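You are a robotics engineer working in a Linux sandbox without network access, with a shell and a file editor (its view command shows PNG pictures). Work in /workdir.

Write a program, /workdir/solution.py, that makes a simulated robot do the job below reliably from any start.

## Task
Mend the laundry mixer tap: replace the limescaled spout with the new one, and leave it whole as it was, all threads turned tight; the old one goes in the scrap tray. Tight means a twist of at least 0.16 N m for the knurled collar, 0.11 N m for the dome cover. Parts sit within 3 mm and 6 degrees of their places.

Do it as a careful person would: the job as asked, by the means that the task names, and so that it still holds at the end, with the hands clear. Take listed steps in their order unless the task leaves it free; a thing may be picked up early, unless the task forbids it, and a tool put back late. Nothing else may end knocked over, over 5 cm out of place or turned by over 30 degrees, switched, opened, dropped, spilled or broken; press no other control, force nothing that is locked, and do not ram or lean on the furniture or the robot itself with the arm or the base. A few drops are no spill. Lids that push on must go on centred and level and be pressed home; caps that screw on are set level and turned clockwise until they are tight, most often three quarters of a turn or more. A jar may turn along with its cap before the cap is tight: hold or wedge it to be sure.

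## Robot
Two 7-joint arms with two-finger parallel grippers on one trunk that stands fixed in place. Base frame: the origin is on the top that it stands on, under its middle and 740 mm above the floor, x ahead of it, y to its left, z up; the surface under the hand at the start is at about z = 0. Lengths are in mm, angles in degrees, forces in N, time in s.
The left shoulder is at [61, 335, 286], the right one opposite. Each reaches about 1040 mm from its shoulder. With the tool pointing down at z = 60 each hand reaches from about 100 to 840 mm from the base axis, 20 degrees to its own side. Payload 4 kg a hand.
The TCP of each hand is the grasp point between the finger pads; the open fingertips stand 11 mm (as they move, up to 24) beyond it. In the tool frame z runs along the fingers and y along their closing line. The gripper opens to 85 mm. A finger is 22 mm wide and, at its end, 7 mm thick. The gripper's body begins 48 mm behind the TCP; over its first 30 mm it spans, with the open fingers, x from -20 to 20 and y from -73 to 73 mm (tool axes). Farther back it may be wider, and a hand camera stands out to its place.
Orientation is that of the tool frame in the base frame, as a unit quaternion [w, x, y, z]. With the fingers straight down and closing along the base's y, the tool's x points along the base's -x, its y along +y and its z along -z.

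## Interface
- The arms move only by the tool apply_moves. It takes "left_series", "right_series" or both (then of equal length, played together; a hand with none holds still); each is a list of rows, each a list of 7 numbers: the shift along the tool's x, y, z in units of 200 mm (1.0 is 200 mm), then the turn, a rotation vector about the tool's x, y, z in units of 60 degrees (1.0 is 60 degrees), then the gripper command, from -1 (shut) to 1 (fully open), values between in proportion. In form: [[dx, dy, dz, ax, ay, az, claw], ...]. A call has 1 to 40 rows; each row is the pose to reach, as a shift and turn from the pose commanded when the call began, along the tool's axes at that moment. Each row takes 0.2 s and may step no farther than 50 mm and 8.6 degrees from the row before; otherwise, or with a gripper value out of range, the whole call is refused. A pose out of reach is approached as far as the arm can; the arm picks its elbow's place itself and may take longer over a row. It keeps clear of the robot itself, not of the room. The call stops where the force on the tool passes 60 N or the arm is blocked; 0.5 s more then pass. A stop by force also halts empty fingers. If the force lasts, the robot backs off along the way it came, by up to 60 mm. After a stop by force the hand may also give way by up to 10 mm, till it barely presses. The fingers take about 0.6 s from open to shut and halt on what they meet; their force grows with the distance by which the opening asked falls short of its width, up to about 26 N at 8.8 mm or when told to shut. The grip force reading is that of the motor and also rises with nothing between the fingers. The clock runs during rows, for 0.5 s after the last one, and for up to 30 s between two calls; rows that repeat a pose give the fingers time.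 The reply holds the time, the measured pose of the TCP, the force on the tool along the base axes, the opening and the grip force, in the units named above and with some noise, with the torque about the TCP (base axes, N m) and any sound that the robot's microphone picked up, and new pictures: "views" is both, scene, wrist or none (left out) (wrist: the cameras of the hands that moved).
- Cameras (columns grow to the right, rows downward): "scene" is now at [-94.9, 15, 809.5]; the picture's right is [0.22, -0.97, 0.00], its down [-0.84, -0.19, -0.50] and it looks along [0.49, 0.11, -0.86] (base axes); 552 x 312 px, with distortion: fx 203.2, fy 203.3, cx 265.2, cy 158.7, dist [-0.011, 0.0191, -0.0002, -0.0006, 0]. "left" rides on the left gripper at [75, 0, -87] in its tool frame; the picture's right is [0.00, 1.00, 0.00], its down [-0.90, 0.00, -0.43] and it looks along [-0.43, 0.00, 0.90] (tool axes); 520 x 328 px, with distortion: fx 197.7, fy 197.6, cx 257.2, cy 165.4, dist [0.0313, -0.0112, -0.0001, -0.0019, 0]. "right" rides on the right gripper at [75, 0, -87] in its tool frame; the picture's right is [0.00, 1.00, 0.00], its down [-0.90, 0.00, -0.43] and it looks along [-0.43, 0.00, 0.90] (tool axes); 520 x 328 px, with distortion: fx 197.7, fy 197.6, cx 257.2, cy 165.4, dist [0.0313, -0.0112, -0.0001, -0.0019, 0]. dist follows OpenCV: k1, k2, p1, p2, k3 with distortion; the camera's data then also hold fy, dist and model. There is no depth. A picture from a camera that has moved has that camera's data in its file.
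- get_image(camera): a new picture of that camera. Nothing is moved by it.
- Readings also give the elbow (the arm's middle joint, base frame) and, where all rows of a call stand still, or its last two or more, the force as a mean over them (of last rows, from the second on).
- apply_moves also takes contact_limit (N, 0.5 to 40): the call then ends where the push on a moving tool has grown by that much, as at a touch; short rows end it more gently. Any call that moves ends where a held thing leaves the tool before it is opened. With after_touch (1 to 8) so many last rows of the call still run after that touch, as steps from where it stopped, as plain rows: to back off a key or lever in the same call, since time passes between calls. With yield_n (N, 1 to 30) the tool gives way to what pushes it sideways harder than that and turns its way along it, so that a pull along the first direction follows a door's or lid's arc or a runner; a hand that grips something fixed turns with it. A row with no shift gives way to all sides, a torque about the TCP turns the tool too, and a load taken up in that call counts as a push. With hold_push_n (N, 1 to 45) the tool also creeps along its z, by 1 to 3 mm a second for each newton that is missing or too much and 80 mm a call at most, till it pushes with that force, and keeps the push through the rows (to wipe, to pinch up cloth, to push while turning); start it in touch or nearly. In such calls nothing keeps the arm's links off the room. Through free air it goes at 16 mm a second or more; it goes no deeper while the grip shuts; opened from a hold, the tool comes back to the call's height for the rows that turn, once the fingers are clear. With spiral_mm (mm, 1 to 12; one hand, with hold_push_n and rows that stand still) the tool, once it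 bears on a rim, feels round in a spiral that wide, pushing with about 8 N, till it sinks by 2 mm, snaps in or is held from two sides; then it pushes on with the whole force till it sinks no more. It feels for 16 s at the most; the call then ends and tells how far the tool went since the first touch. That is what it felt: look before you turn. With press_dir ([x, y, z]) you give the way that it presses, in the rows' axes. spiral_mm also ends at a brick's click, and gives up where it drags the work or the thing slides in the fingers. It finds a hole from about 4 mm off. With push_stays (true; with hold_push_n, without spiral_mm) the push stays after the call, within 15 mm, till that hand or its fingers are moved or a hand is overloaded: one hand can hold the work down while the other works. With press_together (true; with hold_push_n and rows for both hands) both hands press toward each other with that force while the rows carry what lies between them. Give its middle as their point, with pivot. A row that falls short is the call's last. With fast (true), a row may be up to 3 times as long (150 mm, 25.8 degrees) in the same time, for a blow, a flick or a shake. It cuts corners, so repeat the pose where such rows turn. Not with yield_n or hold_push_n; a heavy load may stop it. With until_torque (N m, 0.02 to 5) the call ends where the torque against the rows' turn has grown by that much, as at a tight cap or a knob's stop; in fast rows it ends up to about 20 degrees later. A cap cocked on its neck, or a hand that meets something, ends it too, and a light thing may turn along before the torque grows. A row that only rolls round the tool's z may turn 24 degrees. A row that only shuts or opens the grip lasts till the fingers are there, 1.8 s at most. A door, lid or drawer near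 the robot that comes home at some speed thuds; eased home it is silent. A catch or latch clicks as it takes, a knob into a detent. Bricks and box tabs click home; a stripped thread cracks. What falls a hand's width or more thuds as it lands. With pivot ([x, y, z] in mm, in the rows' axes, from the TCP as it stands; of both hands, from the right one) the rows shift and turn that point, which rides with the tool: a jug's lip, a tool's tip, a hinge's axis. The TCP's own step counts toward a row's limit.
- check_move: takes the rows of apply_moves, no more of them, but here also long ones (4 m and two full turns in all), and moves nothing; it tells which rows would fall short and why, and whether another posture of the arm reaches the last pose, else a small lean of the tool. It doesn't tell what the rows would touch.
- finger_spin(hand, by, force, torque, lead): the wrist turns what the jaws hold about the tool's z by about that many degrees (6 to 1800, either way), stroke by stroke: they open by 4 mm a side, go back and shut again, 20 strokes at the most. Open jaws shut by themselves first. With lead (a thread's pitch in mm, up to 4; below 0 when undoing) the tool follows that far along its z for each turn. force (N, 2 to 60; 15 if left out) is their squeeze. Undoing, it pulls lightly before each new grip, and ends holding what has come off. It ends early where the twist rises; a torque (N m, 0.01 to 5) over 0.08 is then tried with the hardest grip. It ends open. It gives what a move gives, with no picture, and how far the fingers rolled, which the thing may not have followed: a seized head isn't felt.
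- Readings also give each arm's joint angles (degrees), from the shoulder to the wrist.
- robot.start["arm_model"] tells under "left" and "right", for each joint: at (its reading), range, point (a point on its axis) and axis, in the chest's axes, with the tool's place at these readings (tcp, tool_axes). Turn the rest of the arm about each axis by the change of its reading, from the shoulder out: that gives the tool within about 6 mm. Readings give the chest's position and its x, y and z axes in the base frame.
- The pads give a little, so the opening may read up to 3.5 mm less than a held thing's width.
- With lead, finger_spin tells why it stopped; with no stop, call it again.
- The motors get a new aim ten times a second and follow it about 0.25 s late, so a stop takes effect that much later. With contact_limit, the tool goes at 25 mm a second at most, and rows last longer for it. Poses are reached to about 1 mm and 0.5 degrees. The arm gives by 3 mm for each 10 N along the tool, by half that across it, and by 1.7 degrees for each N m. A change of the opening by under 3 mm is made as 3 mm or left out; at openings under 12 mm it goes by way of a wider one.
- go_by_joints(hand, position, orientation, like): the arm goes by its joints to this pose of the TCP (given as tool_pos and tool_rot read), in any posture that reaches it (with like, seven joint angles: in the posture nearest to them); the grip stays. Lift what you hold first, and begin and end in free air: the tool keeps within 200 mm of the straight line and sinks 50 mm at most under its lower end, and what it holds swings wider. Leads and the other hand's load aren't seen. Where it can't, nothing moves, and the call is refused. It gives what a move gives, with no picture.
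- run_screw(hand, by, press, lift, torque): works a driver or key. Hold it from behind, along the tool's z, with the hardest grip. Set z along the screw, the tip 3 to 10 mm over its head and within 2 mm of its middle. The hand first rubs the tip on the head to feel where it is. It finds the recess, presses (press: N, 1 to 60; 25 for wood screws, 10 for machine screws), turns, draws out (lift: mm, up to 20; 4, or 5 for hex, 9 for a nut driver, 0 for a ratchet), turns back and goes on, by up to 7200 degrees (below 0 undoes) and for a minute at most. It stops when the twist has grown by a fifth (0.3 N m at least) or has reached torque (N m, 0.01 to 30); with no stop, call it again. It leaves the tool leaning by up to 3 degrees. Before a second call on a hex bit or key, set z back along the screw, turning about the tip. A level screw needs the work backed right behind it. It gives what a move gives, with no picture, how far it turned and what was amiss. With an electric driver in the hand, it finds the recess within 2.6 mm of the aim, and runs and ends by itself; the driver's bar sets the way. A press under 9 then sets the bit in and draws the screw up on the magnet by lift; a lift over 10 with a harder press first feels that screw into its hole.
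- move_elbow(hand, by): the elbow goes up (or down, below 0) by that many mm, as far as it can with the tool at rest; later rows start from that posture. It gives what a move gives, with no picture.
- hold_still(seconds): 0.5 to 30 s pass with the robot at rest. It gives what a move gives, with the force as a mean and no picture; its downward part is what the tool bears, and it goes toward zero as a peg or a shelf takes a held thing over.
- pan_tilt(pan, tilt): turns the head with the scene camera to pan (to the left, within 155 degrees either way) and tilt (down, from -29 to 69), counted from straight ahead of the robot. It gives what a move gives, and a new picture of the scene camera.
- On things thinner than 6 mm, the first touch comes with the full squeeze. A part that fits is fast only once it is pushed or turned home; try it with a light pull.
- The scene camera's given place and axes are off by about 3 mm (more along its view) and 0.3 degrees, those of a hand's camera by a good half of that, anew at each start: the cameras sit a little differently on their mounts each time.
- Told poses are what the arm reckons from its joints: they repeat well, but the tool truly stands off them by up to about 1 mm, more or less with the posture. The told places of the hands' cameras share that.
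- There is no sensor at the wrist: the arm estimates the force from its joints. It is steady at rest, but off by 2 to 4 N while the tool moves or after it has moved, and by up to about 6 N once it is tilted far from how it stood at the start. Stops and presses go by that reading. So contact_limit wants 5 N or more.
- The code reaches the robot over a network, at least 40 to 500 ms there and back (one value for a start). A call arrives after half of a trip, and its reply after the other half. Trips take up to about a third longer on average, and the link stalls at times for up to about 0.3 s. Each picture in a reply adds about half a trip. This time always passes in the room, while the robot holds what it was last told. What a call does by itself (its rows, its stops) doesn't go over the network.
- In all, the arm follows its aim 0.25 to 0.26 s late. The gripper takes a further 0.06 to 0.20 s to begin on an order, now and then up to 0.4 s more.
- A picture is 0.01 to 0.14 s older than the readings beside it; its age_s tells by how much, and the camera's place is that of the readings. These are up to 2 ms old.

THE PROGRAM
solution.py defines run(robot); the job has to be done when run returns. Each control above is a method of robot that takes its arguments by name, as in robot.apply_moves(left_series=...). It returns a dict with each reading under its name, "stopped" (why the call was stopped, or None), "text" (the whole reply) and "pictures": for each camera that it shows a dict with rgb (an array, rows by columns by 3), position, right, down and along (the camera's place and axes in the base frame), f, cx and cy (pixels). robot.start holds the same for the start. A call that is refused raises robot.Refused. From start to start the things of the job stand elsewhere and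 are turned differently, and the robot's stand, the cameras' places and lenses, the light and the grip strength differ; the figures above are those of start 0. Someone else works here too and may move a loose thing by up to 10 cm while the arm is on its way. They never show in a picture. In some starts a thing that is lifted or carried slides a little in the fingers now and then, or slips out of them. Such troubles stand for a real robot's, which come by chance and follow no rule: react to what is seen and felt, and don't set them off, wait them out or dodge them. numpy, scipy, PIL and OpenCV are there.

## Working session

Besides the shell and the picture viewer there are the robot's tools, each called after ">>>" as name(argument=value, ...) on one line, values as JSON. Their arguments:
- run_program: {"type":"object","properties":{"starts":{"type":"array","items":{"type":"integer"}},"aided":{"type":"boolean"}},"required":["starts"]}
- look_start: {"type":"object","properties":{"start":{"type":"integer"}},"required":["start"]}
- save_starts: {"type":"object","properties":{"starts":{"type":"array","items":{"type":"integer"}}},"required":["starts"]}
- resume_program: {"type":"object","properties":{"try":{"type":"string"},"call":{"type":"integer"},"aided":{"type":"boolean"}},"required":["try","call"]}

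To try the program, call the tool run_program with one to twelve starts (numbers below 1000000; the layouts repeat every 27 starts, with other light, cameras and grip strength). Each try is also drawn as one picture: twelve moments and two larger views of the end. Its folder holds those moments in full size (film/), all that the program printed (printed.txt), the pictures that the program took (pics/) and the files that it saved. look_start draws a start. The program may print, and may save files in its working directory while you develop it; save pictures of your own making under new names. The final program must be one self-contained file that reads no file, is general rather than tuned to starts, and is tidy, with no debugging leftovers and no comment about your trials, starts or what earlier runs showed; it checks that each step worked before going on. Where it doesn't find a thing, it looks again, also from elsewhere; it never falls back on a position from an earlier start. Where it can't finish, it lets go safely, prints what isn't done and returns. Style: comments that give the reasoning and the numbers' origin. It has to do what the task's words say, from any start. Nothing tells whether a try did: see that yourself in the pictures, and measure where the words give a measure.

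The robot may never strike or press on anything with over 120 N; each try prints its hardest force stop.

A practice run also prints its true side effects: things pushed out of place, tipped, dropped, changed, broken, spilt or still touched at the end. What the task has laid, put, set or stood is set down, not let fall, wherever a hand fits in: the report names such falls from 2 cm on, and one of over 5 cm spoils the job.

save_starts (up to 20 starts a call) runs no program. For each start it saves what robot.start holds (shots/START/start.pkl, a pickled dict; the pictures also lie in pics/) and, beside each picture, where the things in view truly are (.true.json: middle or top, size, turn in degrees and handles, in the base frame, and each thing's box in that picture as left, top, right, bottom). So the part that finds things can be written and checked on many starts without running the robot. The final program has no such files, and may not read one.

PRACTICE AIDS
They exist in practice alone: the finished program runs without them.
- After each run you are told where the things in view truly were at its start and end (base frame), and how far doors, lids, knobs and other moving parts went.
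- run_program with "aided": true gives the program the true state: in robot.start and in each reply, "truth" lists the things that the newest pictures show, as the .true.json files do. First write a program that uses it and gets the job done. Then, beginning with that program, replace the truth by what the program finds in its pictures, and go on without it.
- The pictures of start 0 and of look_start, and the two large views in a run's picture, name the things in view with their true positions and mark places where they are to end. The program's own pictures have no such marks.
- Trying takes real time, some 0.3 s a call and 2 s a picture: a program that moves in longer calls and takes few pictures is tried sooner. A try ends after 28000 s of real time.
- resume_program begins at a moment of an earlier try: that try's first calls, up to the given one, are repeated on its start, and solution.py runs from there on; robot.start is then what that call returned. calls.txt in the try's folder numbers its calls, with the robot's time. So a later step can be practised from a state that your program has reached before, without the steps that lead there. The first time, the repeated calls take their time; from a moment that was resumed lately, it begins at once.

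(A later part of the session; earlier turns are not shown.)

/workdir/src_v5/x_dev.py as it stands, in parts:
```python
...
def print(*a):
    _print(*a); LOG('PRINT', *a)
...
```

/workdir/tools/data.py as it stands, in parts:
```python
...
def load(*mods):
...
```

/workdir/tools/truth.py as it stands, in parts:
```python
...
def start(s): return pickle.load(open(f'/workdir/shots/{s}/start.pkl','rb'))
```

```bash
cd /workdir; for s in 12 15 17 22; do echo "== $s"; grep -n "found no way" runs/033_start$s/log.txt | grep TROUBLE | while IFS=: read n rest; do sed -n "$((n-5)),$((n))p" runs/033_start$s/log.txt | cut -c1-210; echo; done; done
```

```text
== 12
#1255 t2670 r call<jaws<hand_over<recover p 300.6 -441.0 420.6 h -23.4 tl -0.2 -0.1 F 0.4 -0.4 -1.9 Mz 0.06 w 67.2 g 0 J 0 -8 21 92 3 95 -3
#1256 t2673 r swing<hand_over<recover<insist p 331.5 -255.3 473.8 h 69.7 tl 21.8 -0.9 F 0.1 0.0 -2.1 Mz 0.10 w 67.2 g 0 J 55 -20 15 95 20 87 30
#1257 t2678 r swing<hand_over<recover<insist p 363.8 -70.8 527.3 h 165.5 tl -0.0 40.7 F 0.2 -0.2 -1.2 Mz 0.18 w 67.2 g 0 J 121 -35 61 85 6 73 106
#1258 t2681 l swing<hand_over<recover<insist p 367.9 255.2 474.2 h -78.2 tl 21.6 4.5 F -0.2 0.4 -1.6 Mz 0.07 w 8.0 g 36 J 60 -15 22 92 22 87 42
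PRINT handle: it found no way there; nothing moved
TROUBLE handle Refused('it found no way there; nothing moved')

== 15
#589 t1270 r call<jaws<hand_over<recover p 422.6 2.5 452.8 h -179.9 tl 0.2 40.5 F 0.6 1.5 -0.2 Mz 0.20 w 42.9 g 0 J -31 46 -107 85 29 64 114
#590 t1272 r call<move<hand_over<recover p 422.6 -75.5 530.0 h -179.9 tl 0.2 40.5 F 0.4 2.0 0.5 Mz 0.00 w 42.9 g 0 J -39 45 -116 73 24 81 119
#591 t1280 r swing<park<hand_over<recover p 361.4 -257.5 474.7 h 78.1 tl 21.3 -4.5 F -2.6 1.4 -1.9 Mz 0.07 w 42.9 g 0 J 59 -16 21 92 22 88 42
#592 t1284 r swing<park<hand_over<recover p 299.5 -440.2 419.7 h -23.7 tl 0.0 0.1 F -1.6 1.5 -0.5 Mz 0.10 w 42.9 g 0 J -23 -7 2 92 0 95 1
PRINT old spout: it found no way there; nothing moved
TROUBLE old spout Refused('it found no way there; nothing moved')

== 17
#477 t1140 r call<jaws<hand_over<recover p 423.9 -1.0 454.8 h 180.0 tl -0.2 40.5 F -0.1 -3.0 -0.8 Mz 0.10 w 42.8 g 0 J -31 46 -107 84 28 65 115
#478 t1142 r call<move<hand_over<recover p 423.6 -79.6 533.1 h 180.0 tl -0.2 40.5 F 0.9 -2.4 0.7 Mz 0.01 w 42.8 g 0 J -39 45 -115 72 24 81 119
#479 t1149 r swing<park<hand_over<recover p 361.6 -259.8 476.8 h 78.2 tl 21.4 -4.5 F 0.7 -1.3 0.0 Mz 0.25 w 42.8 g 0 J 60 -16 21 92 23 88 42
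#480 t1154 r swing<park<hand_over<recover p 299.9 -440.4 420.6 h -23.5 tl -0.2 -0.2 F 0.8 -2.0 -0.4 Mz 0.17 w 42.8 g 0 J -22 -7 2 92 0 95 1
PRINT new spout: it found no way there; nothing moved
TROUBLE new spout Refused('it found no way there; nothing moved')

== 22
#411 t911 r lift_elbow<travel<park<hand_over p 300.5 -440.1 420.5 h -23.8 tl -0.4 0.2 F 0.3 -0.7 -1.6 Mz -0.02 w 20.8 g 35 J -128 13 -118 90 11 96 -13 right hand out of reach, approached as far as the arm can: 
#412 t913 l call<jaws<hand_over<recover p 299.5 439.9 420.2 h 23.5 tl 0.0 0.0 F 1.8 -0.3 0.7 Mz -0.13 w 43.5 g 0 J 28 -11 42 93 8 95 -10
#413 t915 l swing<hand_over<recover<insist p 362.2 259.6 470.4 h 9.6 tl 5.6 -21.3 F 2.9 0.2 1.3 Mz -0.14 w 43.5 g 0 J 12 -6 19 86 -21 96 -5
#414 t918 l swing<hand_over<recover<insist p 424.3 79.1 521.8 h -3.7 tl 0.1 -40.4 F 1.3 0.8 -0.5 Mz -0.07 w 43.5 g 0 J -23 10 -34 75 -38 88 -7
PRINT new spout: it found no way there; nothing moved
TROUBLE new spout Refused('it found no way there; nothing moved')
```

```bash
cd /workdir && cat tools/rec.py tools/prog.py tools/fk.py; cat /tmp/sub.py; cat /tmp/c10.py; ls /tmp/*.pkl
```

```text
import pickle, cv2, numpy as np, glob
def pics(run):
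    out=[]
    with open(f'/workdir/runs/{run}/pics.pkl','rb') as f:
        while True:
            try: d=pickle.load(f)
            except EOFError: break
            d['rgb']=cv2.imdecode(d['rgb'],1); out.append(d)
    return out
def sheet(ims,cols=4,scale=1,out='/workdir/view/a.png',labels=None):
    ims=[cv2.resize(np.ascontiguousarray(i),None,fx=scale,fy=scale,interpolation=cv2.INTER_CUBIC) if scale!=1 else np.ascontiguousarray(i) for i in ims]
    h=max(i.shape[0] for i in ims); w=max(i.shape[1] for i in ims)
    ims=[cv2.copyMakeBorder(i,0,h-i.shape[0],0,w-i.shape[1],cv2.BORDER_CONSTANT) for i in ims]
    if labels:
        for i,l in zip(ims,labels): cv2.putText(i,str(l),(3,14),0,0.5,(0,0,0),3); cv2.putText(i,str(l),(3,14),0,0.5,(0,255,255),1)
    while len(ims)%cols: ims.append(np.zeros_like(ims[0]))
    cv2.imwrite(out,np.vstack([np.hstack(ims[r:r+cols]) for r in range(0,len(ims),cols)]))
def show(ps,cols=4,scale=0.9,out='/workdir/view/a.png'):
    sheet([p['rgb'][:,:,::-1] for p in ps],cols,scale,out,['%d %s'%(p['n'],p['where']) for p in ps])
import sys; sys.path.insert(0,'/workdir/tools')
from rec import *
src=''.join(open('/workdir/src/'+f).read() for f in ('a_head.py','b_view.py','b_things.py','c_arm.py','d_job.py'))
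def LOG(*a): pass
def DEV(*a): pass
exec(src)
Pose.__repr__ = lambda s: '(%.1f %.1f %.1f h%.1f)' % (*s.p, s.heading)
def V(p):
    return View(p, None if p['cam']=='scene' else p['state'][p['cam']+'_opening'])
def crop(v,c,r=50,k=4,outline=None,pose=None):
    u=v.project(np.array([c],float))[0]; M=np.float32([[k,0,k*(r-u[0])],[0,k,k*(r-u[1])]])
    im=cv2.warpAffine(np.ascontiguousarray(v.picture['rgb'][:,:,::-1]),M,(2*r*k,2*r*k),flags=cv2.INTER_CUBIC)
    if outline:
        for q in v.project(pose.place(outline(pose.inverse().place(v.position))[:,0])): cv2.circle(im,tuple(np.round(k*(q-u+r)).astype(int)),1,(0,255,0),-1)
    return im
import pickle, numpy as np
from scipy.spatial.transform import Rotation as Ro
S=pickle.load(open('/workdir/runs/030_start9/start.pkl','rb'))
M=S['arm_model']; C=np.array([0,0.2,285.8])
def fk(side,q):
    m=M[side]; R=np.eye(3); t=np.zeros(3); pts=[]
    for p0,ax0,a0,a in zip(m['point'],m['axis'],m['at'],q):
        p=R@np.array(p0)+t; ax=R@np.array(ax0); pts.append(p+C)
        D=Ro.from_rotvec(ax*(a-a0),degrees=True).as_matrix()
        R=D@R; t=D@(t-p)+p
    return R@np.array(m['tcp'])+t+C, R@np.array(m['tool_axes']).T, pts
if __name__=='__main__':
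    for side,a,b in (('right',(-27,25,-38,120,-85,70,-27),(-26,-7,-1,92,0,95,2)),('left',(-42,16,-32,114,-74,92,-40),(-28,-7,-2,92,0,95,2)),('right',(-63,38,-69,116,-62,67,37),(-26,-7,-1,92,0,95,2))):
        print(side)
        for s in np.linspace(0,1,9):
            p,R,pts=fk(side,np.array(a)*(1-s)+np.array(b)*s); print(np.round(p),np.round(R[:,2],2),np.round(pts[3]))
def sub(f, a, b):
    f='/workdir/src/'+f
    s=open(f).read(); assert s.count(a)==1, (f,a,s.count(a))
    open(f,'w').write(s.replace(a,b))
exec(open('/workdir/tools/prog.py').read())
import pickle
cases=pickle.load(open('/tmp/sp.pkl','rb'))
reaches=(5, 4, 3, 2, 1.5, 1.5)
def sup(views,o,pose): return fit(views,o,pose,[1,1,1,0,0,0],reaches=(2,1.5))[1]
def sup0(views,o,pose): return fit(views,o,pose,[.3,.3,.01,0,0,0],reaches=(2,1.5))[1]
cnt={}
for c in cases:
    thing=NEW_SPOUT if c['which']=='new' else OLD_SPOUT
    t=c['truth'].get('new spout' if c['which']=='new' else 'limescaled spout')
    if not t or t['tilt'] not in (12,172): continue
    key=(c['run'],c['which'],t['tilt']); cnt[key]=cnt.get(key,0)+1
    if cnt[key]>2: continue
    views=[V(p) for p in c['ps']]; out=[]
    for rest in (thing.rests()[0],thing.rests()[3]):
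        s,pose=search(views,thing.outline,at(c['pose'][:2],0),25,[rest],c['pose'][3]+np.arange(-4,5,2),2.0)[0]
        pose=fit(views,thing.outline,pose,[4,4,0,0,0,4],reaches=reaches)[0]
        r=8.7 if thing is NEW_SPOUT else 10.5
        tube=functools.partial(tube_outline,radius=r)
        far=lambda eye: rod((90,0,48.2),(140,0,63.5),r,eye,20)
        out.append((s,sup(views,sleeve_outline,pose),sup(views,tube,pose),sup0(views,far,pose),fit(views,thing.outline,pose,[4,4,6,0,7,4],reaches=reaches)[0].tilt))
    a,b=out if t['tilt']==12 else out[::-1]
    print(c['run'][1:],c['which'],t['tilt'],'z%d'%c['ps'][0]['state'][c['ps'][0]['cam']+'_tool_pos'][2],'right',np.round(a,2),'right-wrong',np.round(np.array(a)-b,2)[:4], 'wrongtilt %.0f'%b[4])
/tmp/held.pkl
/tmp/looks.pkl
/tmp/mounts.pkl
/tmp/sp.pkl
```

```bash
cd /workdir && for s in 12 15 17 22; do echo "== $s"; n=$(grep -n "found no way" runs/033_start$s/log.txt | grep TROUBLE | head -1 | cut -d: -f1); sed -n "$((n-16)),$((n+12))p" runs/033_start$s/log.txt | cut -c1-260; echo; done; python -c "
import pickle,numpy as np
S=pickle.load(open('/workdir/runs/030_start9/start.pkl','rb'))
for s in ('left','right'):
    print(s); 
    for k,v in S['arm_model'][s].items(): print(' ',k,np.round(v,2).tolist())
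"
```

```text
== 12
#1244 t2639 l call<move<go<travel p 247.6 11.2 297.3 h 27.4 tl -10.6 -5.0 F -1.0 2.0 1.5 Mz 0.12 w 38.4 g 0 J 5 21 -62 96 7 74 -94
#1245 t2641 l lift_elbow<travel<pinch<recover p 247.9 11.9 297.4 h 27.4 tl -10.5 -5.1 F -0.1 0.6 1.6 Mz 0.10 w 38.4 g 0 J 27 13 -28 96 -6 74 -80 left hand out of reach, approached as far as the arm can: row 1
#1246 t2649 l call<move<lower<pinch p 248.4 12.3 102.0 h 27.4 tl -10.6 -5.0 F 0.9 0.6 2.2 Mz 0.08 w 38.4 g 0 J 32 30 -24 116 0 39 -81
#1247 t2652 l call<move<lower<pinch p 248.1 12.7 47.5 h 27.4 tl -10.6 -5.0 F 1.2 1.0 3.2 Mz 0.18 w 38.4 g 0 J 35 37 -21 118 2 29 -81
#1248 t2656 l call<move<lower<pinch p 248.8 12.3 24.5 h 27.3 tl -10.5 -5.1 F 0.7 0.0 2.9 Mz 0.14 w 38.4 g 0 J 36 40 -20 119 2 25 -81 stopped in row 14 (left hand): the force on the tool changed by as much as was asked; the commanded pose now lies on the row's 
#1249 t2657 l call<move<lower<pinch p 249.0 12.0 24.5 h 27.3 tl -10.5 -5.1 F 1.2 0.5 2.3 Mz 0.20 w 38.4 g 0 J 36 40 -20 119 2 25 -81 stopped in row 2 (left hand): the force on the tool changed by as much as was asked; the commanded pose now lies on the row's l
#1250 t2658 l call<move<pinch<recover p 248.3 13.3 27.7 h 27.5 tl -10.5 -5.1 F 1.5 -0.1 -0.5 Mz 0.10 w 38.4 g 0 J 36 40 -20 119 2 26 -80
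#1251 t2659 l call<jaws<grasp<pinch p 248.4 12.9 27.5 h 27.5 tl -10.5 -5.1 F 1.4 0.4 -0.5 Mz 0.06 w 8.0 g 35 J 35 40 -20 119 2 26 -80
#1252 t2662 l call<move<lift<hooked p 248.6 12.8 77.3 h 27.5 tl -10.5 -5.1 F -0.6 1.5 -1.4 Mz -0.04 w 8.0 g 35 J 34 33 -22 117 -0 34 -80
#1253 t2665 l call<move<rise<travel p 247.4 11.5 329.9 h 27.4 tl -10.5 -5.1 F -1.9 0.6 -2.3 Mz 0.12 w 8.0 g 35 J 30 12 -24 92 -7 80 -80
#1254 t2669 l call<move<go<travel p 299.8 440.8 421.5 h 23.7 tl -0.1 0.4 F -0.4 -0.1 -0.7 Mz 0.25 w 8.0 g 34 J -2 -8 19 92 3 95 -3
#1255 t2670 r call<jaws<hand_over<recover p 300.6 -441.0 420.6 h -23.4 tl -0.2 -0.1 F 0.4 -0.4 -1.9 Mz 0.06 w 67.2 g 0 J 0 -8 21 92 3 95 -3
#1256 t2673 r swing<hand_over<recover<insist p 331.5 -255.3 473.8 h 69.7 tl 21.8 -0.9 F 0.1 0.0 -2.1 Mz 0.10 w 67.2 g 0 J 55 -20 15 95 20 87 30
#1257 t2678 r swing<hand_over<recover<insist p 363.8 -70.8 527.3 h 165.5 tl -0.0 40.7 F 0.2 -0.2 -1.2 Mz 0.18 w 67.2 g 0 J 121 -35 61 85 6 73 106
#1258 t2681 l swing<hand_over<recover<insist p 367.9 255.2 474.2 h -78.2 tl 21.6 4.5 F -0.2 0.4 -1.6 Mz 0.07 w 8.0 g 36 J 60 -15 22 92 22 87 42
PRINT handle: it found no way there; nothing moved
TROUBLE handle Refused('it found no way there; nothing moved')
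#1259 t2686 r swing<park<let_go<insist p 331.4 -255.5 473.8 h 69.5 tl 22.1 -0.6 F 0.5 -0.6 -1.1 Mz 0.27 w 67.2 g 0 J 56 -20 15 95 20 87 30
#1260 t2690 r swing<park<let_go<insist p 300.4 -440.4 420.1 h -23.8 tl 0.0 0.1 F 0.9 -1.2 -0.6 Mz 0.23 w 67.2 g 0 J -21 -7 3 92 0 95 1
#1261 t2695 l call<move<go<travel p 560.3 300.6 317.1 h 30.1 tl -10.5 -5.7 F -2.3 1.0 -0.1 Mz 0.14 w 8.0 g 35 J 19 38 43 58 -28 104 -14
#1262 t2698 l call<move<go<travel p 559.4 300.2 56.6 h 30.0 tl -10.5 -5.5 F -0.5 -0.6 1.0 Mz 0.20 w 8.0 g 34 J 21 53 39 83 -37 69 -3
#1263 t2702 l call<move<lower<lay_down p 559.9 300.1 27.4 h 30.0 tl -10.5 -5.6 F -1.4 -0.3 2.6 Mz 0.12 w 8.0 g 35 J 20 56 37 83 -38 66 -2 stopped in row 18 (left hand): the force on the tool changed by as much as was asked; the commanded pose now lies on the r
#1264 t2703 l call<move<lower<lay_down p 559.8 300.2 27.4 h 30.0 tl -10.5 -5.5 F -1.6 -0.1 2.2 Mz 0.12 w 8.0 g 35 J 20 56 37 83 -38 66 -2 stopped in row 4 (left hand): the force on the tool changed by as much as was asked; the commanded pose now lies on the ro
LAID handle -0.1 (642.1 304.7 0.0 h-150.0)
#1265 t2704 l call<jaws<lay_down<let_go p 559.8 300.2 27.3 h 30.0 tl -10.5 -5.5 F -1.2 -0.5 1.7 Mz 0.12 w 26.0 g 0 J 20 56 37 83 -38 66 -2
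#1266 t2706 l call<move<rise<lay_down p 560.2 300.4 99.8 h 30.0 tl -10.3 -5.6 F -0.2 0.4 -1.2 Mz 0.03 w 26.0 g 0 J 21 49 39 81 -34 73 -5
#1267 t2707 l call<jaws<let_go<insist p 560.3 300.3 100.0 h 30.0 tl -10.3 -5.6 F -0.2 0.4 -1.1 Mz 0.04 w 48.0 g 0 J 21 49 39 81 -34 73 -5
#1268 t2709 l call<move<rise<let_go p 560.5 300.4 300.9 h 30.0 tl -10.2 -5.6 F -1.0 1.8 0.4 Mz 0.00 w 48.0 g 0 J 20 39 43 61 -28 101 -13
#1269 t2710 l call<jaws<surround<seek p 560.5 300.5 300.6 h 30.0 tl -10.3 -5.6 F -1.0 1.8 0.3 Mz 0.01 w 85.2 g 0 J 20 39 43 61 -28 101 -13

== 15
#578 t1230 r call<move<lift<hooked p 91.7 129.5 75.0 h 42.8 tl -8.7 -8.1 F -1.1 1.0 -4.2 Mz -0.14 w 20.9 g 25 J 62 47 -32 91 17 57 -55
#579 t1233 r call<move<rise<travel p 91.5 130.3 327.4 h 42.8 tl -8.7 -8.2 F -1.5 0.9 -4.1 Mz -0.09 w 20.9 g 25 J 62 32 -37 66 9 95 -52
#580 t1238 r call<move<go<travel p 302.1 -439.6 418.0 h -23.3 tl -0.1 0.0 F -2.1 3.0 -4.1 Mz -0.05 w 20.9 g 25 J 2 -8 22 93 3 94 -3
#581 t1239 l call<jaws<hand_over<recover p 299.8 440.4 419.8 h 23.5 tl 0.0 0.0 F 1.2 -1.3 0.1 Mz 0.06 w 43.1 g 0 J 24 -11 39 93 7 95 -9
#582 t1242 l swing<hand_over<recover<insist p 338.8 257.7 473.3 h -70.9 tl 21.7 1.3 F -0.6 -1.0 -0.9 Mz -0.02 w 43.1 g 0 J 56 -19 17 95 21 87 32
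#583 t1248 l swing<hand_over<recover<insist p 377.4 75.8 526.7 h -167.7 tl 0.1 -40.5 F -1.5 -1.4 -1.7 Mz 0.18 w 43.1 g 0 J -52 35 -112 80 7 74 111
#584 t1252 r swing<hand_over<recover<insist p 361.7 -258.0 474.7 h 78.2 tl 21.3 -4.7 F -1.2 2.0 -3.2 Mz -0.04 w 20.9 g 25 J 60 -16 21 92 23 88 42
#585 t1260 r swing<hand_over<recover<insist p 422.8 -75.1 529.1 h -179.8 tl 0.0 40.4 F 0.8 2.0 -3.3 Mz 0.13 w 20.9 g 25 J -39 44 -115 73 24 80 119
#586 t1262 r call<move<hand_over<recover p 422.8 2.4 452.2 h -179.8 tl 0.0 40.5 F 0.4 1.0 -4.0 Mz 0.12 w 20.9 g 25 J -31 47 -107 85 29 65 114
#587 t1268 l call<move<hand_over<recover p 377.1 -3.0 449.3 h -167.8 tl 0.0 -40.5 F 0.1 -1.5 1.8 Mz 0.12 w 43.1 g 0 J -40 35 -102 92 10 57 108
#588 t1269 l call<jaws<grasp<hand_over p 377.1 -3.9 450.4 h -168.0 tl -0.0 -40.5 F 1.4 -3.6 3.9 Mz -0.02 w 20.5 g 25 J -40 35 -102 92 10 57 108
#589 t1270 r call<jaws<hand_over<recover p 422.6 2.5 452.8 h -179.9 tl 0.2 40.5 F 0.6 1.5 -0.2 Mz 0.20 w 42.9 g 0 J -31 46 -107 85 29 64 114
#590 t1272 r call<move<hand_over<recover p 422.6 -75.5 530.0 h -179.9 tl 0.2 40.5 F 0.4 2.0 0.5 Mz 0.00 w 42.9 g 0 J -39 45 -116 73 24 81 119
#591 t1280 r swing<park<hand_over<recover p 361.4 -257.5 474.7 h 78.1 tl 21.3 -4.5 F -2.6 1.4 -1.9 Mz 0.07 w 42.9 g 0 J 59 -16 21 92 22 88 42
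#592 t1284 r swing<park<hand_over<recover p 299.5 -440.2 419.7 h -23.7 tl 0.0 0.1 F -1.6 1.5 -0.5 Mz 0.10 w 42.9 g 0 J -23 -7 2 92 0 95 1
PRINT old spout: it found no way there; nothing moved
TROUBLE old spout Refused('it found no way there; nothing moved')
#593 t1292 l swing<park<let_go<insist p 338.5 218.8 435.3 h -70.9 tl 21.6 1.4 F 0.5 -1.8 -2.7 Mz 0.11 w 20.5 g 25 J 58 -17 14 100 21 81 25
#594 t1296 l swing<park<let_go<insist p 300.5 440.0 420.5 h 23.5 tl -0.1 -0.1 F 0.7 -2.6 -3.4 Mz 0.12 w 20.5 g 25 J -22 -7 2 92 0 95 1
#595 t1300 l call<move<go<travel p 450.6 410.4 329.8 h -29.8 tl 10.5 -5.6 F -0.8 -1.1 -3.7 Mz 0.04 w 20.5 g 25 J -18 6 1 97 -9 69 51
#596 t1303 l call<move<go<travel p 451.2 411.6 70.2 h -29.8 tl 10.6 -5.7 F -0.2 -1.8 -2.4 Mz 0.15 w 20.5 g 25 J -23 30 -5 123 -18 20 65
#597 t1308 l call<move<lower<lay_down p 450.7 411.6 26.0 h -29.8 tl 10.1 -5.6 F -0.8 -0.7 -2.2 Mz 0.07 w 20.5 g 25 J -24 37 -8 124 -19 12 66 stopped in row 26 (left hand): the force on the tool changed by as much as was asked; the commanded pose now lies on th
#598 t1310 l call<move<lower<lay_down p 451.0 411.5 26.0 h -29.8 tl 10.1 -5.6 F 0.9 -2.2 -3.0 Mz 0.08 w 20.5 g 25 J -24 37 -8 124 -18 12 66 stopped in row 3 (left hand): the force on the tool changed by as much as was asked; the commanded pose now lies on the 
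LAID old spout -13.8 (514.5 373.1 0.0 h150.0)
#599 t1311 l call<jaws<lay_down<let_go p 451.2 411.5 26.3 h -29.8 tl 10.2 -5.9 F 0.0 -2.6 -1.1 Mz 0.07 w 38.7 g 0 J -25 37 -8 124 -19 12 66
#600 t1313 l call<move<rise<lay_down p 450.9 411.0 100.1 h -29.8 tl 10.2 -5.9 F 0.7 -1.8 -2.2 Mz 0.10 w 38.7 g 0 J -22 26 -4 121 -16 26 62
#601 t1314 l call<jaws<let_go<insist p 450.9 411.0 100.0 h -29.8 tl 10.2 -5.9 F 0.6 -1.7 -2.3 Mz 0.08 w 60.7 g 0 J -22 26 -4 121 -16 26 62
#602 t1316 l call<move<rise<let_go p 450.7 410.7 300.4 h -29.8 tl 10.2 -5.9 F -0.5 -1.2 -1.3 Mz -0.08 w 60.7 g 0 J -20 8 -1 101 -10 64 52
#603 t1318 l call<jaws<surround<seek p 450.7 410.6 300.2 h -29.8 tl 10.2 -5.9 F -0.5 -1.2 -1.3 Mz -0.07 w 85.1 g 0 J -20 8 -1 101 -10 64 52

== 17
#466 t1098 r call<move<lift<hooked p 311.4 -549.0 77.3 h -15.6 tl -0.1 0.2 F -0.4 -1.4 -1.4 Mz -0.06 w 20.7 g 40 J -31 26 13 126 -12 29 38
#467 t1101 r call<move<rise<travel p 310.5 -550.2 330.6 h -15.6 tl -0.1 0.2 F 0.5 -1.6 -4.1 Mz 0.01 w 20.7 g 40 J -25 3 18 99 -1 78 27
#468 t1103 r call<move<go<travel p 299.4 -440.3 421.0 h -23.5 tl 0.0 0.2 F 0.3 -2.3 -3.4 Mz 0.01 w 20.7 g 40 J -17 -7 7 92 1 95 0
#469 t1105 l call<jaws<hand_over<recover p 301.1 440.0 420.3 h 23.7 tl -0.0 0.2 F 0.6 1.0 1.3 Mz -0.02 w 42.8 g 0 J 10 -9 28 93 4 95 -5
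#470 t1108 l swing<hand_over<recover<insist p 338.9 259.5 471.4 h -76.1 tl 21.6 3.6 F 0.2 0.9 0.9 Mz -0.07 w 42.8 g 0 J 64 -19 20 95 25 90 34
#471 t1115 l swing<hand_over<recover<insist p 377.0 78.9 523.3 h -176.5 tl 0.1 -40.5 F -0.4 -0.2 1.8 Mz -0.01 w 42.8 g 0 J -48 41 -118 81 16 75 115
#472 t1119 r swing<hand_over<recover<insist p 361.7 -259.4 476.8 h 77.9 tl 21.4 -4.3 F -0.5 -0.8 -3.4 Mz 0.09 w 20.7 g 40 J 60 -16 21 92 22 88 42
#473 t1128 r swing<hand_over<recover<insist p 423.5 -79.2 532.5 h -180.0 tl -0.3 40.5 F 0.6 -2.6 -2.9 Mz -0.08 w 20.7 g 39 J -39 45 -116 72 24 82 119
#474 t1131 r call<move<hand_over<recover p 424.3 -1.7 454.0 h 180.0 tl -0.2 40.4 F 0.8 -4.9 -2.5 Mz 0.10 w 20.7 g 40 J -31 46 -107 84 28 65 115
#475 t1137 l call<move<hand_over<recover p 377.2 1.4 444.2 h -176.7 tl -0.0 -40.4 F 0.0 1.5 1.6 Mz -0.08 w 42.8 g 0 J -38 40 -108 93 20 58 112
#476 t1139 l call<jaws<grasp<hand_over p 377.1 1.0 444.3 h -176.6 tl 0.1 -40.4 F -0.5 -0.2 3.3 Mz 0.03 w 20.4 g 40 J -38 40 -108 93 20 58 112
#477 t1140 r call<jaws<hand_over<recover p 423.9 -1.0 454.8 h 180.0 tl -0.2 40.5 F -0.1 -3.0 -0.8 Mz 0.10 w 42.8 g 0 J -31 46 -107 84 28 65 115
#478 t1142 r call<move<hand_over<recover p 423.6 -79.6 533.1 h 180.0 tl -0.2 40.5 F 0.9 -2.4 0.7 Mz 0.01 w 42.8 g 0 J -39 45 -115 72 24 81 119
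#479 t1149 r swing<park<hand_over<recover p 361.6 -259.8 476.8 h 78.2 tl 21.4 -4.5 F 0.7 -1.3 0.0 Mz 0.25 w 42.8 g 0 J 60 -16 21 92 23 88 42
#480 t1154 r swing<park<hand_over<recover p 299.9 -440.4 420.6 h -23.5 tl -0.2 -0.2 F 0.8 -2.0 -0.4 Mz 0.17 w 42.8 g 0 J -22 -7 2 92 0 95 1
PRINT new spout: it found no way there; nothing moved
TROUBLE new spout Refused('it found no way there; nothing moved')
#481 t1162 l swing<park<let_go<insist p 338.4 220.0 432.1 h -76.2 tl 21.6 3.7 F 0.6 0.8 1.7 Mz -0.12 w 20.4 g 40 J 64 -16 17 100 24 83 28
#482 t1167 l swing<park<let_go<insist p 299.9 440.0 420.0 h 23.5 tl 0.2 0.2 F -0.7 0.6 2.0 Mz -0.06 w 20.4 g 40 J -19 -7 5 92 1 94 1
#483 t1172 l call<move<go<travel p 580.1 70.1 329.7 h -59.7 tl 5.6 -10.6 F -1.2 1.9 0.6 Mz -0.01 w 20.4 g 40 J 9 33 -27 61 8 78 28
#484 t1174 l call<move<go<travel p 579.2 69.6 69.5 h -59.6 tl 5.7 -10.5 F 0.4 -0.2 0.2 Mz 0.02 w 20.4 g 40 J 10 47 -22 87 13 39 26
#485 t1180 l call<move<lower<lay_down p 578.7 69.4 25.8 h -59.6 tl 5.4 -10.1 F -0.2 -0.5 3.5 Mz 0.02 w 20.4 g 39 J 11 51 -20 88 15 34 26 stopped in row 25 (left hand): the force on the tool changed by as much as was asked; the commanded pose now lies on the ro
#486 t1182 l call<move<lower<lay_down p 578.6 69.5 25.7 h -59.7 tl 5.6 -9.9 F -0.9 -0.1 2.2 Mz 0.03 w 20.4 g 40 J 11 51 -20 88 15 34 25 stopped in row 4 (left hand): the force on the tool changed by as much as was asked; the commanded pose now lies on the row'
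LAID new spout -14.1 (616.5 5.9 0.0 h120.0)
#487 t1184 l call<jaws<lay_down<let_go p 579.7 69.6 24.7 h -59.5 tl 5.6 -10.4 F -0.9 1.0 0.7 Mz -0.01 w 38.4 g 0 J 11 52 -20 88 14 34 26
#488 t1186 l call<move<rise<lay_down p 580.1 69.8 99.5 h -59.5 tl 5.6 -10.6 F -0.3 1.1 1.5 Mz 0.01 w 38.4 g 0 J 9 45 -22 85 12 43 27
#489 t1187 l call<jaws<let_go<insist p 579.7 69.5 98.6 h -59.5 tl 5.6 -10.6 F -0.8 1.3 2.7 Mz 0.08 w 60.5 g 0 J 10 45 -22 85 12 43 27
#490 t1190 l call<move<rise<let_go p 580.5 70.5 299.2 h -59.5 tl 5.6 -10.6 F -0.1 1.4 0.3 Mz -0.03 w 60.5 g 0 J 9 34 -26 66 8 73 29
#491 t1191 l call<jaws<surround<seek p 580.1 70.5 299.1 h -59.5 tl 5.6 -10.6 F -0.3 1.3 0.2 Mz -0.02 w 85.3 g 0 J 9 34 -26 66 8 73 28

== 22
#400 t882 r call<move<go<travel p 354.3 -288.2 300.0 h 9.3 tl -0.5 0.1 F 0.8 -0.9 0.2 Mz -0.06 w 43.5 g 0 J -136 -1 -139 107 -1 72 7
#401 t883 r lift_elbow<travel<pinch<recover p 354.5 -288.2 299.9 h 9.2 tl -0.4 0.1 F 0.9 -1.0 0.2 Mz -0.06 w 43.5 g 0 J -136 -1 -139 107 -1 72 6 right hand out of reach, approached as far as the arm can: row 1
#402 t892 r call<move<lower<pinch p 353.2 -287.7 101.3 h 9.2 tl -0.4 0.1 F -0.1 -1.0 3.0 Mz 0.06 w 43.5 g 0 J -148 -23 -144 130 -24 35 31
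#403 t895 r call<move<lower<pinch p 352.8 -287.3 51.1 h 9.2 tl -0.5 -0.0 F 0.5 -2.1 2.0 Mz 0.14 w 43.5 g 0 J -150 -31 -145 132 -41 27 48
#404 t898 r call<move<lower<pinch p 352.9 -287.2 23.2 h 9.2 tl -0.4 0.1 F -0.1 -0.8 1.9 Mz 0.09 w 43.5 g 0 J -151 -37 -146 134 -54 25 60
#405 t899 r call<move<pinch<recover p 352.6 -287.6 27.4 h 9.2 tl -0.4 0.1 F -0.1 -1.7 0.1 Mz -0.04 w 43.5 g 0 J -150 -36 -145 134 -53 25 59
#406 t901 r call<jaws<grasp<pinch p 352.8 -287.2 27.9 h 9.4 tl -0.4 0.1 F -0.6 -1.9 0.3 Mz 0.02 w 20.8 g 35 J -150 -36 -145 134 -53 25 59
#407 t904 r call<move<lift<hooked p 352.6 -287.2 77.6 h 9.3 tl -0.5 0.1 F -0.1 -0.9 -4.0 Mz -0.13 w 20.8 g 34 J -141 -30 -133 131 -40 35 48
#408 t907 r call<move<rise<travel p 353.2 -288.3 330.7 h 9.3 tl -0.5 0.1 F -0.5 -1.1 -3.1 Mz -0.04 w 20.8 g 34 J -105 -1 -109 102 -1 78 6
#409 t908 r lift_elbow<travel<park<hand_over p 353.3 -288.0 330.5 h 9.3 tl -0.5 0.1 F -0.5 -1.2 -3.1 Mz -0.05 w 20.8 g 35 J -105 -1 -109 102 -1 78 6 right hand out of reach, approached as far as the arm can: row 1
#410 t910 r call<move<go<travel p 300.6 -440.7 420.7 h -23.9 tl -0.4 0.2 F 0.0 -0.4 -1.9 Mz -0.02 w 20.8 g 35 J -121 16 -116 90 14 97 -18
#411 t911 r lift_elbow<travel<park<hand_over p 300.5 -440.1 420.5 h -23.8 tl -0.4 0.2 F 0.3 -0.7 -1.6 Mz -0.02 w 20.8 g 35 J -128 13 -118 90 11 96 -13 right hand out of reach, approached as far as the arm can: row 1
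#412 t913 l call<jaws<hand_over<recover p 299.5 439.9 420.2 h 23.5 tl 0.0 0.0 F 1.8 -0.3 0.7 Mz -0.13 w 43.5 g 0 J 28 -11 42 93 8 95 -10
#413 t915 l swing<hand_over<recover<insist p 362.2 259.6 470.4 h 9.6 tl 5.6 -21.3 F 2.9 0.2 1.3 Mz -0.14 w 43.5 g 0 J 12 -6 19 86 -21 96 -5
#414 t918 l swing<hand_over<recover<insist p 424.3 79.1 521.8 h -3.7 tl 0.1 -40.4 F 1.3 0.8 -0.5 Mz -0.07 w 43.5 g 0 J -23 10 -34 75 -38 88 -7
PRINT new spout: it found no way there; nothing moved
TROUBLE new spout Refused('it found no way there; nothing moved')
#415 t922 l swing<park<let_go<insist p 361.9 259.9 471.1 h 9.7 tl 5.5 -21.2 F 1.1 -1.3 1.3 Mz -0.10 w 43.5 g 0 J 9 -5 16 86 -21 96 -5
#416 t924 l swing<park<let_go<insist p 300.0 440.2 420.1 h 23.7 tl -0.1 -0.0 F 1.8 0.0 1.3 Mz 0.04 w 43.5 g 0 J -22 -7 2 92 0 95 1
#417 t926 r lift_elbow<travel<lay_down<let_go p 300.7 -440.1 420.4 h -23.7 tl -0.6 0.1 F 0.1 -1.7 -2.4 Mz -0.04 w 20.8 g 35 J -148 8 -129 90 6 95 -5 right hand out of reach, approached as far as the arm can: row 1
#418 t928 r call<move<go<travel p 399.7 -490.2 317.2 h -29.8 tl -0.4 0.6 F -1.0 -1.2 -1.5 Mz 0.03 w 20.8 g 35 J -160 -19 -114 92 -18 81 18
#419 t929 r lift_elbow<travel<lay_down<let_go p 399.5 -490.3 317.4 h -29.9 tl -0.4 0.7 F -0.8 -0.5 -1.8 Mz -0.04 w 20.8 g 35 J -164 -17 -121 92 -15 80 15 right hand out of reach, approached as far as the arm can: row 1
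#420 t932 r call<move<go<travel p 397.9 -489.8 57.3 h -29.9 tl -0.4 0.6 F -0.7 -1.7 -0.9 Mz 0.11 w 20.8 g 35 J -170 -45 -122 117 -53 50 50
#421 t936 r call<move<lower<lay_down p 398.2 -489.5 29.1 h -29.7 tl 0.1 0.2 F -0.9 -0.2 -0.6 Mz 0.01 w 20.8 g 34 J -171 -50 -123 119 -60 48 56 stopped in row 17 (right hand): the force on the tool changed by as much as was asked; the commanded pose now lies on
#422 t938 r call<move<lower<lay_down p 398.9 -490.0 29.2 h -29.7 tl -0.3 0.3 F -0.6 0.0 -0.6 Mz -0.04 w 20.8 g 34 J -171 -50 -122 118 -60 48 56 stopped in row 3 (right hand): the force on the tool changed by as much as was asked; the commanded pose now lies on
LAID new spout 1.1 (469.0 -594.5 0.0 h150.0)
#423 t939 r call<jaws<lay_down<let_go p 398.1 -489.7 28.4 h -29.7 tl -0.4 0.3 F -0.1 -0.8 0.7 Mz -0.04 w 38.7 g 0 J -171 -50 -122 119 -60 48 56
#424 t941 r call<move<rise<lay_down p 398.6 -489.3 99.6 h -29.7 tl -0.3 0.3 F -0.3 -1.4 -0.1 Mz -0.07 w 38.7 g 0 J -165 -43 -113 115 -49 57 48
#425 t942 r call<jaws<let_go<insist p 398.8 -489.2 99.8 h -29.7 tl -0.4 0.3 F -0.2 -1.5 0.1 Mz -0.08 w 60.8 g 0 J -165 -43 -113 115 -49 57 47

left
  at [16.75, 6.37, -19.92, 81.24, 2.2, 92.76, 143.58]
  range [[-175.0, 175.0], [-126.0, 126.0], [-175.0, 175.0], [2.0, 145.0], [-175.0, 175.0], [-117.0, 117.0], [-175.0, 175.0]]
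  point [[60.0, 330.0, -128.3], [61.5, 335.1, 0.0], [85.8, 334.5, 209.1], [104.3, 322.7, 418.4], [268.0, 193.9, 428.7], [353.0, 130.9, 433.8], [352.9, 130.8, 266.4]]
  axis [[0.0, 0.0, -1.0], [0.29, 0.96, 0.0], [0.11, -0.03, 0.99], [0.6, 0.8, -0.04], [0.8, -0.59, 0.05], [0.59, 0.8, 0.0], [0.0, 0.0, -1.0]]Traceback (most recent call last):
  File "<string>", line 6, in <module>
    for k,v in S['arm_model'][s].items(): print(' ',k,np.round(v,2).tolist())
                                                      ~~~~~~~~^^^^^
    return _wrapfunc(a, 'round', decimals=decimals, out=out)
    return _wrapit(obj, method, *args, **kwds)
    result = getattr(arr, method)(*args, **kwds)
numpy._core._exceptions._UFuncOutputCastingError: Cannot cast ufunc 'multiply' output from dtype('float64') to dtype('bool') with casting rule 'same_kind'
```

```bash
cd /workdir && cat > /tmp/j3.py <<'EOF'
import re,glob,sys,numpy as np
for d in sorted(glob.glob('/workdir/runs/03[0-3]_start*')):
    J={'l':[],'r':[]}; first=None; oor=0
    for l in open(d+'/log.txt'):
        m=re.match(r'#(\d+) t\d+ ([lr]) (\S+) .* J ((?:-?\d+ ?){7})',l)
        if m:
            j=list(map(int,m.group(4).split())); J[m.group(2)].append(j)
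            if abs(j[2])>100 and first is None and 'hand_over' not in m.group(3): first=(m.group(1),m.group(2),m.group(3),j)
        if 'did not arrive' in l and l.startswith('TROUBLE'): oor+=1
    a=np.array(J['l']+J['r'])
    print(d[-11:],len(a),'J3>100: %d'%(abs(a[:,2])>100).sum(),'J3>70: %d'%(abs(a[:,2])>70).sum(),'J1>165: %d'%(abs(a[:,0])>165).sum(),'noarr',oor,first)
EOF
python /tmp/j3.py
```

```text
/030_start0 756 J3>100: 0 J3>70: 3 J1>165: 0 noarr 4 None
/030_start2 346 J3>100: 0 J3>70: 0 J1>165: 0 noarr 0 None
/030_start3 278 J3>100: 0 J3>70: 0 J1>165: 0 noarr 0 None
/030_start4 680 J3>100: 2 J3>70: 7 J1>165: 0 noarr 0 None
/030_start5 664 J3>100: 0 J3>70: 1 J1>165: 0 noarr 0 None
/030_start6 900 J3>100: 0 J3>70: 7 J1>165: 0 noarr 0 None
/030_start7 527 J3>100: 0 J3>70: 4 J1>165: 0 noarr 0 None
/030_start9 703 J3>100: 0 J3>70: 1 J1>165: 0 noarr 0 None
31_start110 400 J3>100: 0 J3>70: 0 J1>165: 0 noarr 0 None
31_start111 392 J3>100: 0 J3>70: 0 J1>165: 0 noarr 0 None
31_start112 390 J3>100: 0 J3>70: 0 J1>165: 0 noarr 0 None
31_start113 435 J3>100: 0 J3>70: 0 J1>165: 0 noarr 0 None
31_start114 428 J3>100: 0 J3>70: 0 J1>165: 0 noarr 0 None
31_start115 389 J3>100: 0 J3>70: 0 J1>165: 0 noarr 0 None
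31_start116 396 J3>100: 0 J3>70: 0 J1>165: 0 noarr 0 None
31_start117 490 J3>100: 0 J3>70: 0 J1>165: 0 noarr 0 None
31_start118 447 J3>100: 0 J3>70: 0 J1>165: 0 noarr 0 None
31_start119 426 J3>100: 0 J3>70: 0 J1>165: 0 noarr 0 None
31_start120 402 J3>100: 0 J3>70: 1 J1>165: 0 noarr 0 None
31_start121 406 J3>100: 0 J3>70: 0 J1>165: 0 noarr 0 None
032_start11 198 J3>100: 0 J3>70: 0 J1>165: 0 noarr 0 None
032_start12 1554 J3>100: 0 J3>70: 0 J1>165: 0 noarr 0 None
032_start13 1035 J3>100: 3 J3>70: 11 J1>165: 0 noarr 1 None
032_start14 552 J3>100: 0 J3>70: 1 J1>165: 0 noarr 4 None
032_start15 351 J3>100: 3 J3>70: 3 J1>165: 0 noarr 7 None
032_start16 1033 J3>100: 0 J3>70: 15 J1>165: 0 noarr 2 None
032_start17 399 J3>100: 26 J3>70: 29 J1>165: 0 noarr 0 ('367', 'r', 'call<move<go<travel', [-66, -41, -107, 83, -29, 77, -54])
032_start18 569 J3>100: 0 J3>70: 4 J1>165: 0 noarr 0 None
032_start19 387 J3>100: 0 J3>70: 3 J1>165: 0 noarr 4 None
032_start20 632 J3>100: 0 J3>70: 7 J1>165: 0 noarr 0 None
032_start22 240 J3>100: 0 J3>70: 0 J1>165: 0 noarr 0 None
032_start23 645 J3>100: 0 J3>70: 1 J1>165: 0 noarr 0 None
033_start11 603 J3>100: 0 J3>70: 4 J1>165: 0 noarr 0 None
033_start12 1263 J3>100: 4 J3>70: 10 J1>165: 0 noarr 0 None
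033_start14 2494 J3>100: 7 J3>70: 133 J1>165: 0 noarr 0 None
033_start15 931 J3>100: 7 J3>70: 11 J1>165: 0 noarr 0 None
033_start17 645 J3>100: 7 J3>70: 16 J1>165: 0 noarr 0 None
033_start19 2454 J3>100: 0 J3>70: 127 J1>165: 0 noarr 0 None
033_start22 1062 J3>100: 130 J3>70: 186 J1>165: 77 noarr 1 ('320', 'r', 'call<move<go<travel', [-70, -44, -106, 80, -32, 80, -54])
033_start25 1405 J3>100: 778 J3>70: 835 J1>165: 161 noarr 0 ('290', 'r', 'call<move<go<travel', [-118, -42, -122, 59, -35, 94, -92])
```

```bash
cd /workdir && tools/rv 033_start15 170 | awk '/glide ring/||/PINCH/' | head -80
```

```text
>>> glide ring Lost('it slipped out of the fingers')
SIGHT glide ring 170 0.95 (366 245 0 h135) t0 | 0.86 (367 245 8 h89) t8 | 0.83 (366 244 9 h1) t16 | 0.83 (366 245 7 h1) t16
SIGHT glide ring 50 1.02 (367 244 0 h0) t0 | 1.01 (367 244 0 h0) t0 | 1.01 (367 244 0 h-45) t0 | 0.61 (366 243 16 h90) t17
FOUND glide ring (367 244 0 h0) tilt 0 (0 0 0 h0)
TRUE glide ring [367.0, 244.0, 8.0] tilt 0 ERR [ 0  0 -4. ] 0
PINCH left -55 (367 244 13 h60) [0. 0. 0.]
>>> glide ring Trouble('the fingers did not find it')
SIGHT glide ring 170 0.87 (367 245 0 h135) t0 | 0.86 (366 245 0 h-44) t0 | 0.81 (367 244 3 h44) t9 | 0.70 (366 244 10 h46) t19
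SIGHT glide ring 50 0.92 (367 244 0 h135) t0 | 0.92 (367 244 0 h45) t0 | 0.91 (367 244 0 h90) t0 | 0.40 (367 244 23 h89) t25
FOUND glide ring (367 244 0 h135) tilt 0 (0 0 0 h0)
TRUE glide ring [367.0, 244.0, 8.0] tilt 0 ERR [ 0  0 -4. ] 0
PINCH right -66 (367 244 13 h-25) [0. 0. 0.]
>>> glide ring Trouble('the fingers did not find it')
SIGHT glide ring 170 0.77 (367 245 0 h135) t0 | 0.75 (367 246 0 h-44) t0 | 0.70 (367 245 5 h-90) t10 | 0.67 (366 244 7 h45) t12
SIGHT glide ring 50 0.82 (367 244 0 h0) t0 | 0.82 (367 244 0 h135) t0 | 0.81 (367 244 0 h45) t0 | 0.33 (322 243 13 h44) t23
FOUND glide ring (367 244 0 h0) tilt 0 (0 0 0 h0)
TRUE glide ring [367.0, 244.0, 8.0] tilt 0 ERR [ 0  0 -4. ] 0
PINCH left -75 (367 244 13 h-99) [0. 0. 0.]
>>> glide ring Trouble('the fingers did not find it')
SIGHT glide ring 170 0.64 (367 246 0 h-44) t0 | 0.63 (367 246 0 h135) t0 | 0.61 (368 244 4 h180) t9 | 0.37 (366 246 15 h46) t26
SIGHT glide ring 50 0.70 (367 244 0 h45) t0 | 0.70 (367 244 0 h90) t0 | 0.70 (367 244 0 h-45) t0 | 0.35 (409 263 0 h135) t0
FOUND glide ring (367 244 0 h45) tilt 0 (0 0 0 h0)
TRUE glide ring [367.0, 244.0, 8.0] tilt 0 ERR [ 0  0 -4. ] 0
PINCH right -88 (367 244 13 h135) [0. 0. 0.]
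>>> glide ring Trouble('the fingers did not find it')
SIGHT glide ring 170 0.55 (377 256 0 h135) t0 | 0.53 (377 256 0 h45) t0 | 0.47 (377 255 6 h-90) t11 | 0.41 (400 220 11 h136) t31
SIGHT glide ring 50 0.60 (377 254 0 h-45) t0 | 0.60 (377 254 0 h-89) t0 | 0.60 (377 254 0 h-45) t0 | 0.38 (400 218 0 h45) t0
FOUND glide ring (377 254 0 h-45) tilt 0 (0 0 0 h0)
TRUE glide ring [377.0, 254.0, 8.0] tilt 0 ERR [ 0  0 -4. ] 0
PINCH left -48 (376 256 13 h-55) [-0. 12. -0.]
>>> glide ring Trouble('the fingers did not find it')
SIGHT glide ring 170 0.41 (374 253 0 h90) t0 | 0.39 (374 253 0 h-180) t0 | 0.38 (375 252 3 h44) t10 | 0.36 (394 215 0 h90) t0
SIGHT glide ring 50 0.51 (375 251 0 h180) t0 | 0.51 (375 251 0 h0) t0 | 0.51 (375 251 0 h-45) t0 | 0.38 (330 257 0 h-0) t0
FOUND glide ring (375 251 0 h180) tilt 0 (0 0 0 h0)
TRUE glide ring [375.0, 250.0, 8.0] tilt 0 ERR [ 0  1.  -4. ] 0
PINCH right -82 (375 251 13 h-0) [0. 0. 0.]
>>> glide ring Trouble('the fingers did not find it')
SIGHT glide ring 170 0.42 (397 214 8 h135) t27 | 0.37 (397 216 0 h0) t0 | 0.33 (375 252 0 h135) t0 | 0.32 (559 192 29 h90) t25
SIGHT glide ring 50 0.42 (375 251 0 h135) t0 | 0.42 (375 251 0 h-45) t0 | 0.40 (387 233 0 h-45) t0 | 0.35 (388 230 38 h-44) t9
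SIGHT glide ring 170 0.38 (396 216 14 h137) t29 | 0.34 (568 194 22 h-45) t7 | 0.31 (375 252 0 h135) t0 | 0.31 (323 139 50 h-45) t0
SIGHT glide ring 50 0.58 (583 191 0 h-45) t0 | 0.20 (601 156 0 h45) t0 | 0.20 (612 223 0 h135) t0 | 0.18 (590 233 0 h45) t0
FOUND glide ring (583 191 0 h-45) tilt 0 (0 0 0 h0)
TRUE glide ring [375.0, 251.0, 8.0] tilt 0 ERR [208.  -59  -4. ] 0
PINCH left -59 (583 191 13 h5) [0. 0. 0.]
LAID glide ring -0 (538 359 0 h-30)
SIGHT glide ring 170 0.88 (374 250 0 h90) t0 | 0.87 (374 250 0 h-45) t0 | 0.69 (370 250 -6 h46) t22 | 0.56 (375 256 8 h45) t21
SIGHT glide ring 50 0.99 (375 251 0 h0) t0 | 0.99 (375 251 0 h-179) t0 | 0.99 (375 251 0 h135) t0 | 0.38 (330 258 0 h-0) t0
FOUND glide ring (375 251 0 h0) tilt 0 (0 0 0 h0)
TRUE glide ring [375.0, 251.0, 8.0] tilt 0 ERR [ 0  0 -4. ] 0
PINCH left -44 (374 252 13 h-59) [ 0. 12.  0.]
>>> glide ring Trouble('the fingers did not find it')
SIGHT glide ring 170 0.80 (374 248 4 h44) t9 | 0.80 (374 249 7 h0) t6 | 0.78 (373 250 0 h135) t0 | 0.56 (373 250 15 h46) t26
SIGHT glide ring 50 0.89 (374 248 0 h0) t0 | 0.89 (374 248 0 h0) t0 | 0.88 (374 248 0 h-45) t0 | 0.65 (374 247 14 h90) t15
FOUND glide ring (374 248 0 h0) tilt 0 (0 0 0 h0)
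TRUE glide ring [374.0, 248.0, 8.0] tilt 0 ERR [ 0  0 -4. ] 0
PINCH right -50 (374 248 13 h60) [0. 0. 0.]
LAID glide ring -4 (181 218 0 h30)
SIGHT glide ring 170 0.98 (180 220 0 h-45) t0 | 0.98 (180 220 0 h0) t0 | 0.98 (180 220 0 h0) t0 | 0.68 (180 220 2 h-90) t10
SIGHT glide ring 50 0.95 (180 220 0 h-0) t0 | 0.95 (180 220 0 h-44) t0 | 0.26 (184 216 22 h-92) t20 | 0.23 (182 217 21 h45) t6
FOUND glide ring (180 220 0 h-0) tilt 0 (0 0 0 h0)
TRUE glide ring [180.0, 220.0, 4.0] tilt 0 ERR [0 0 0. ] 0
PINCH right -4 (288 276 49 h92) [0. 0. 0.]
PINCH right -8 (92 130 26 h42) [ -0. -12.   0.]
PINCH left -47 (205 54 164 h-2) [0. 0. 0.]
>>> glide ring Lost('it no longer lies where it was')
SIGHT glide ring 170 0.99 (192 191 0 h-45) t0 | 0.99 (192 191 0 h90) t0 | 0.99 (192 191 0 h-0) t0 | 0.99 (192 191 0 h0) t0
SIGHT glide ring 50 0.98 (192 191 0 h-0) t0 | 0.98 (192 191 0 h135) t0 | 0.53 (191 190 8 h0) t12 | 0.42 (191 192 8 h-44) t16
FOUND glide ring (192 191 0 h-0) tilt 0 (0 0 0 h0)
TRUE glide ring [192.0, 192.0, 4.0] tilt 0 ERR [ 0 -0  0. ] 0
PINCH left 1 (570 251 18 h65) [0. 0. 0.]
PINCH left -3 (401 95 42 h61) [0. 0. 0.]
```

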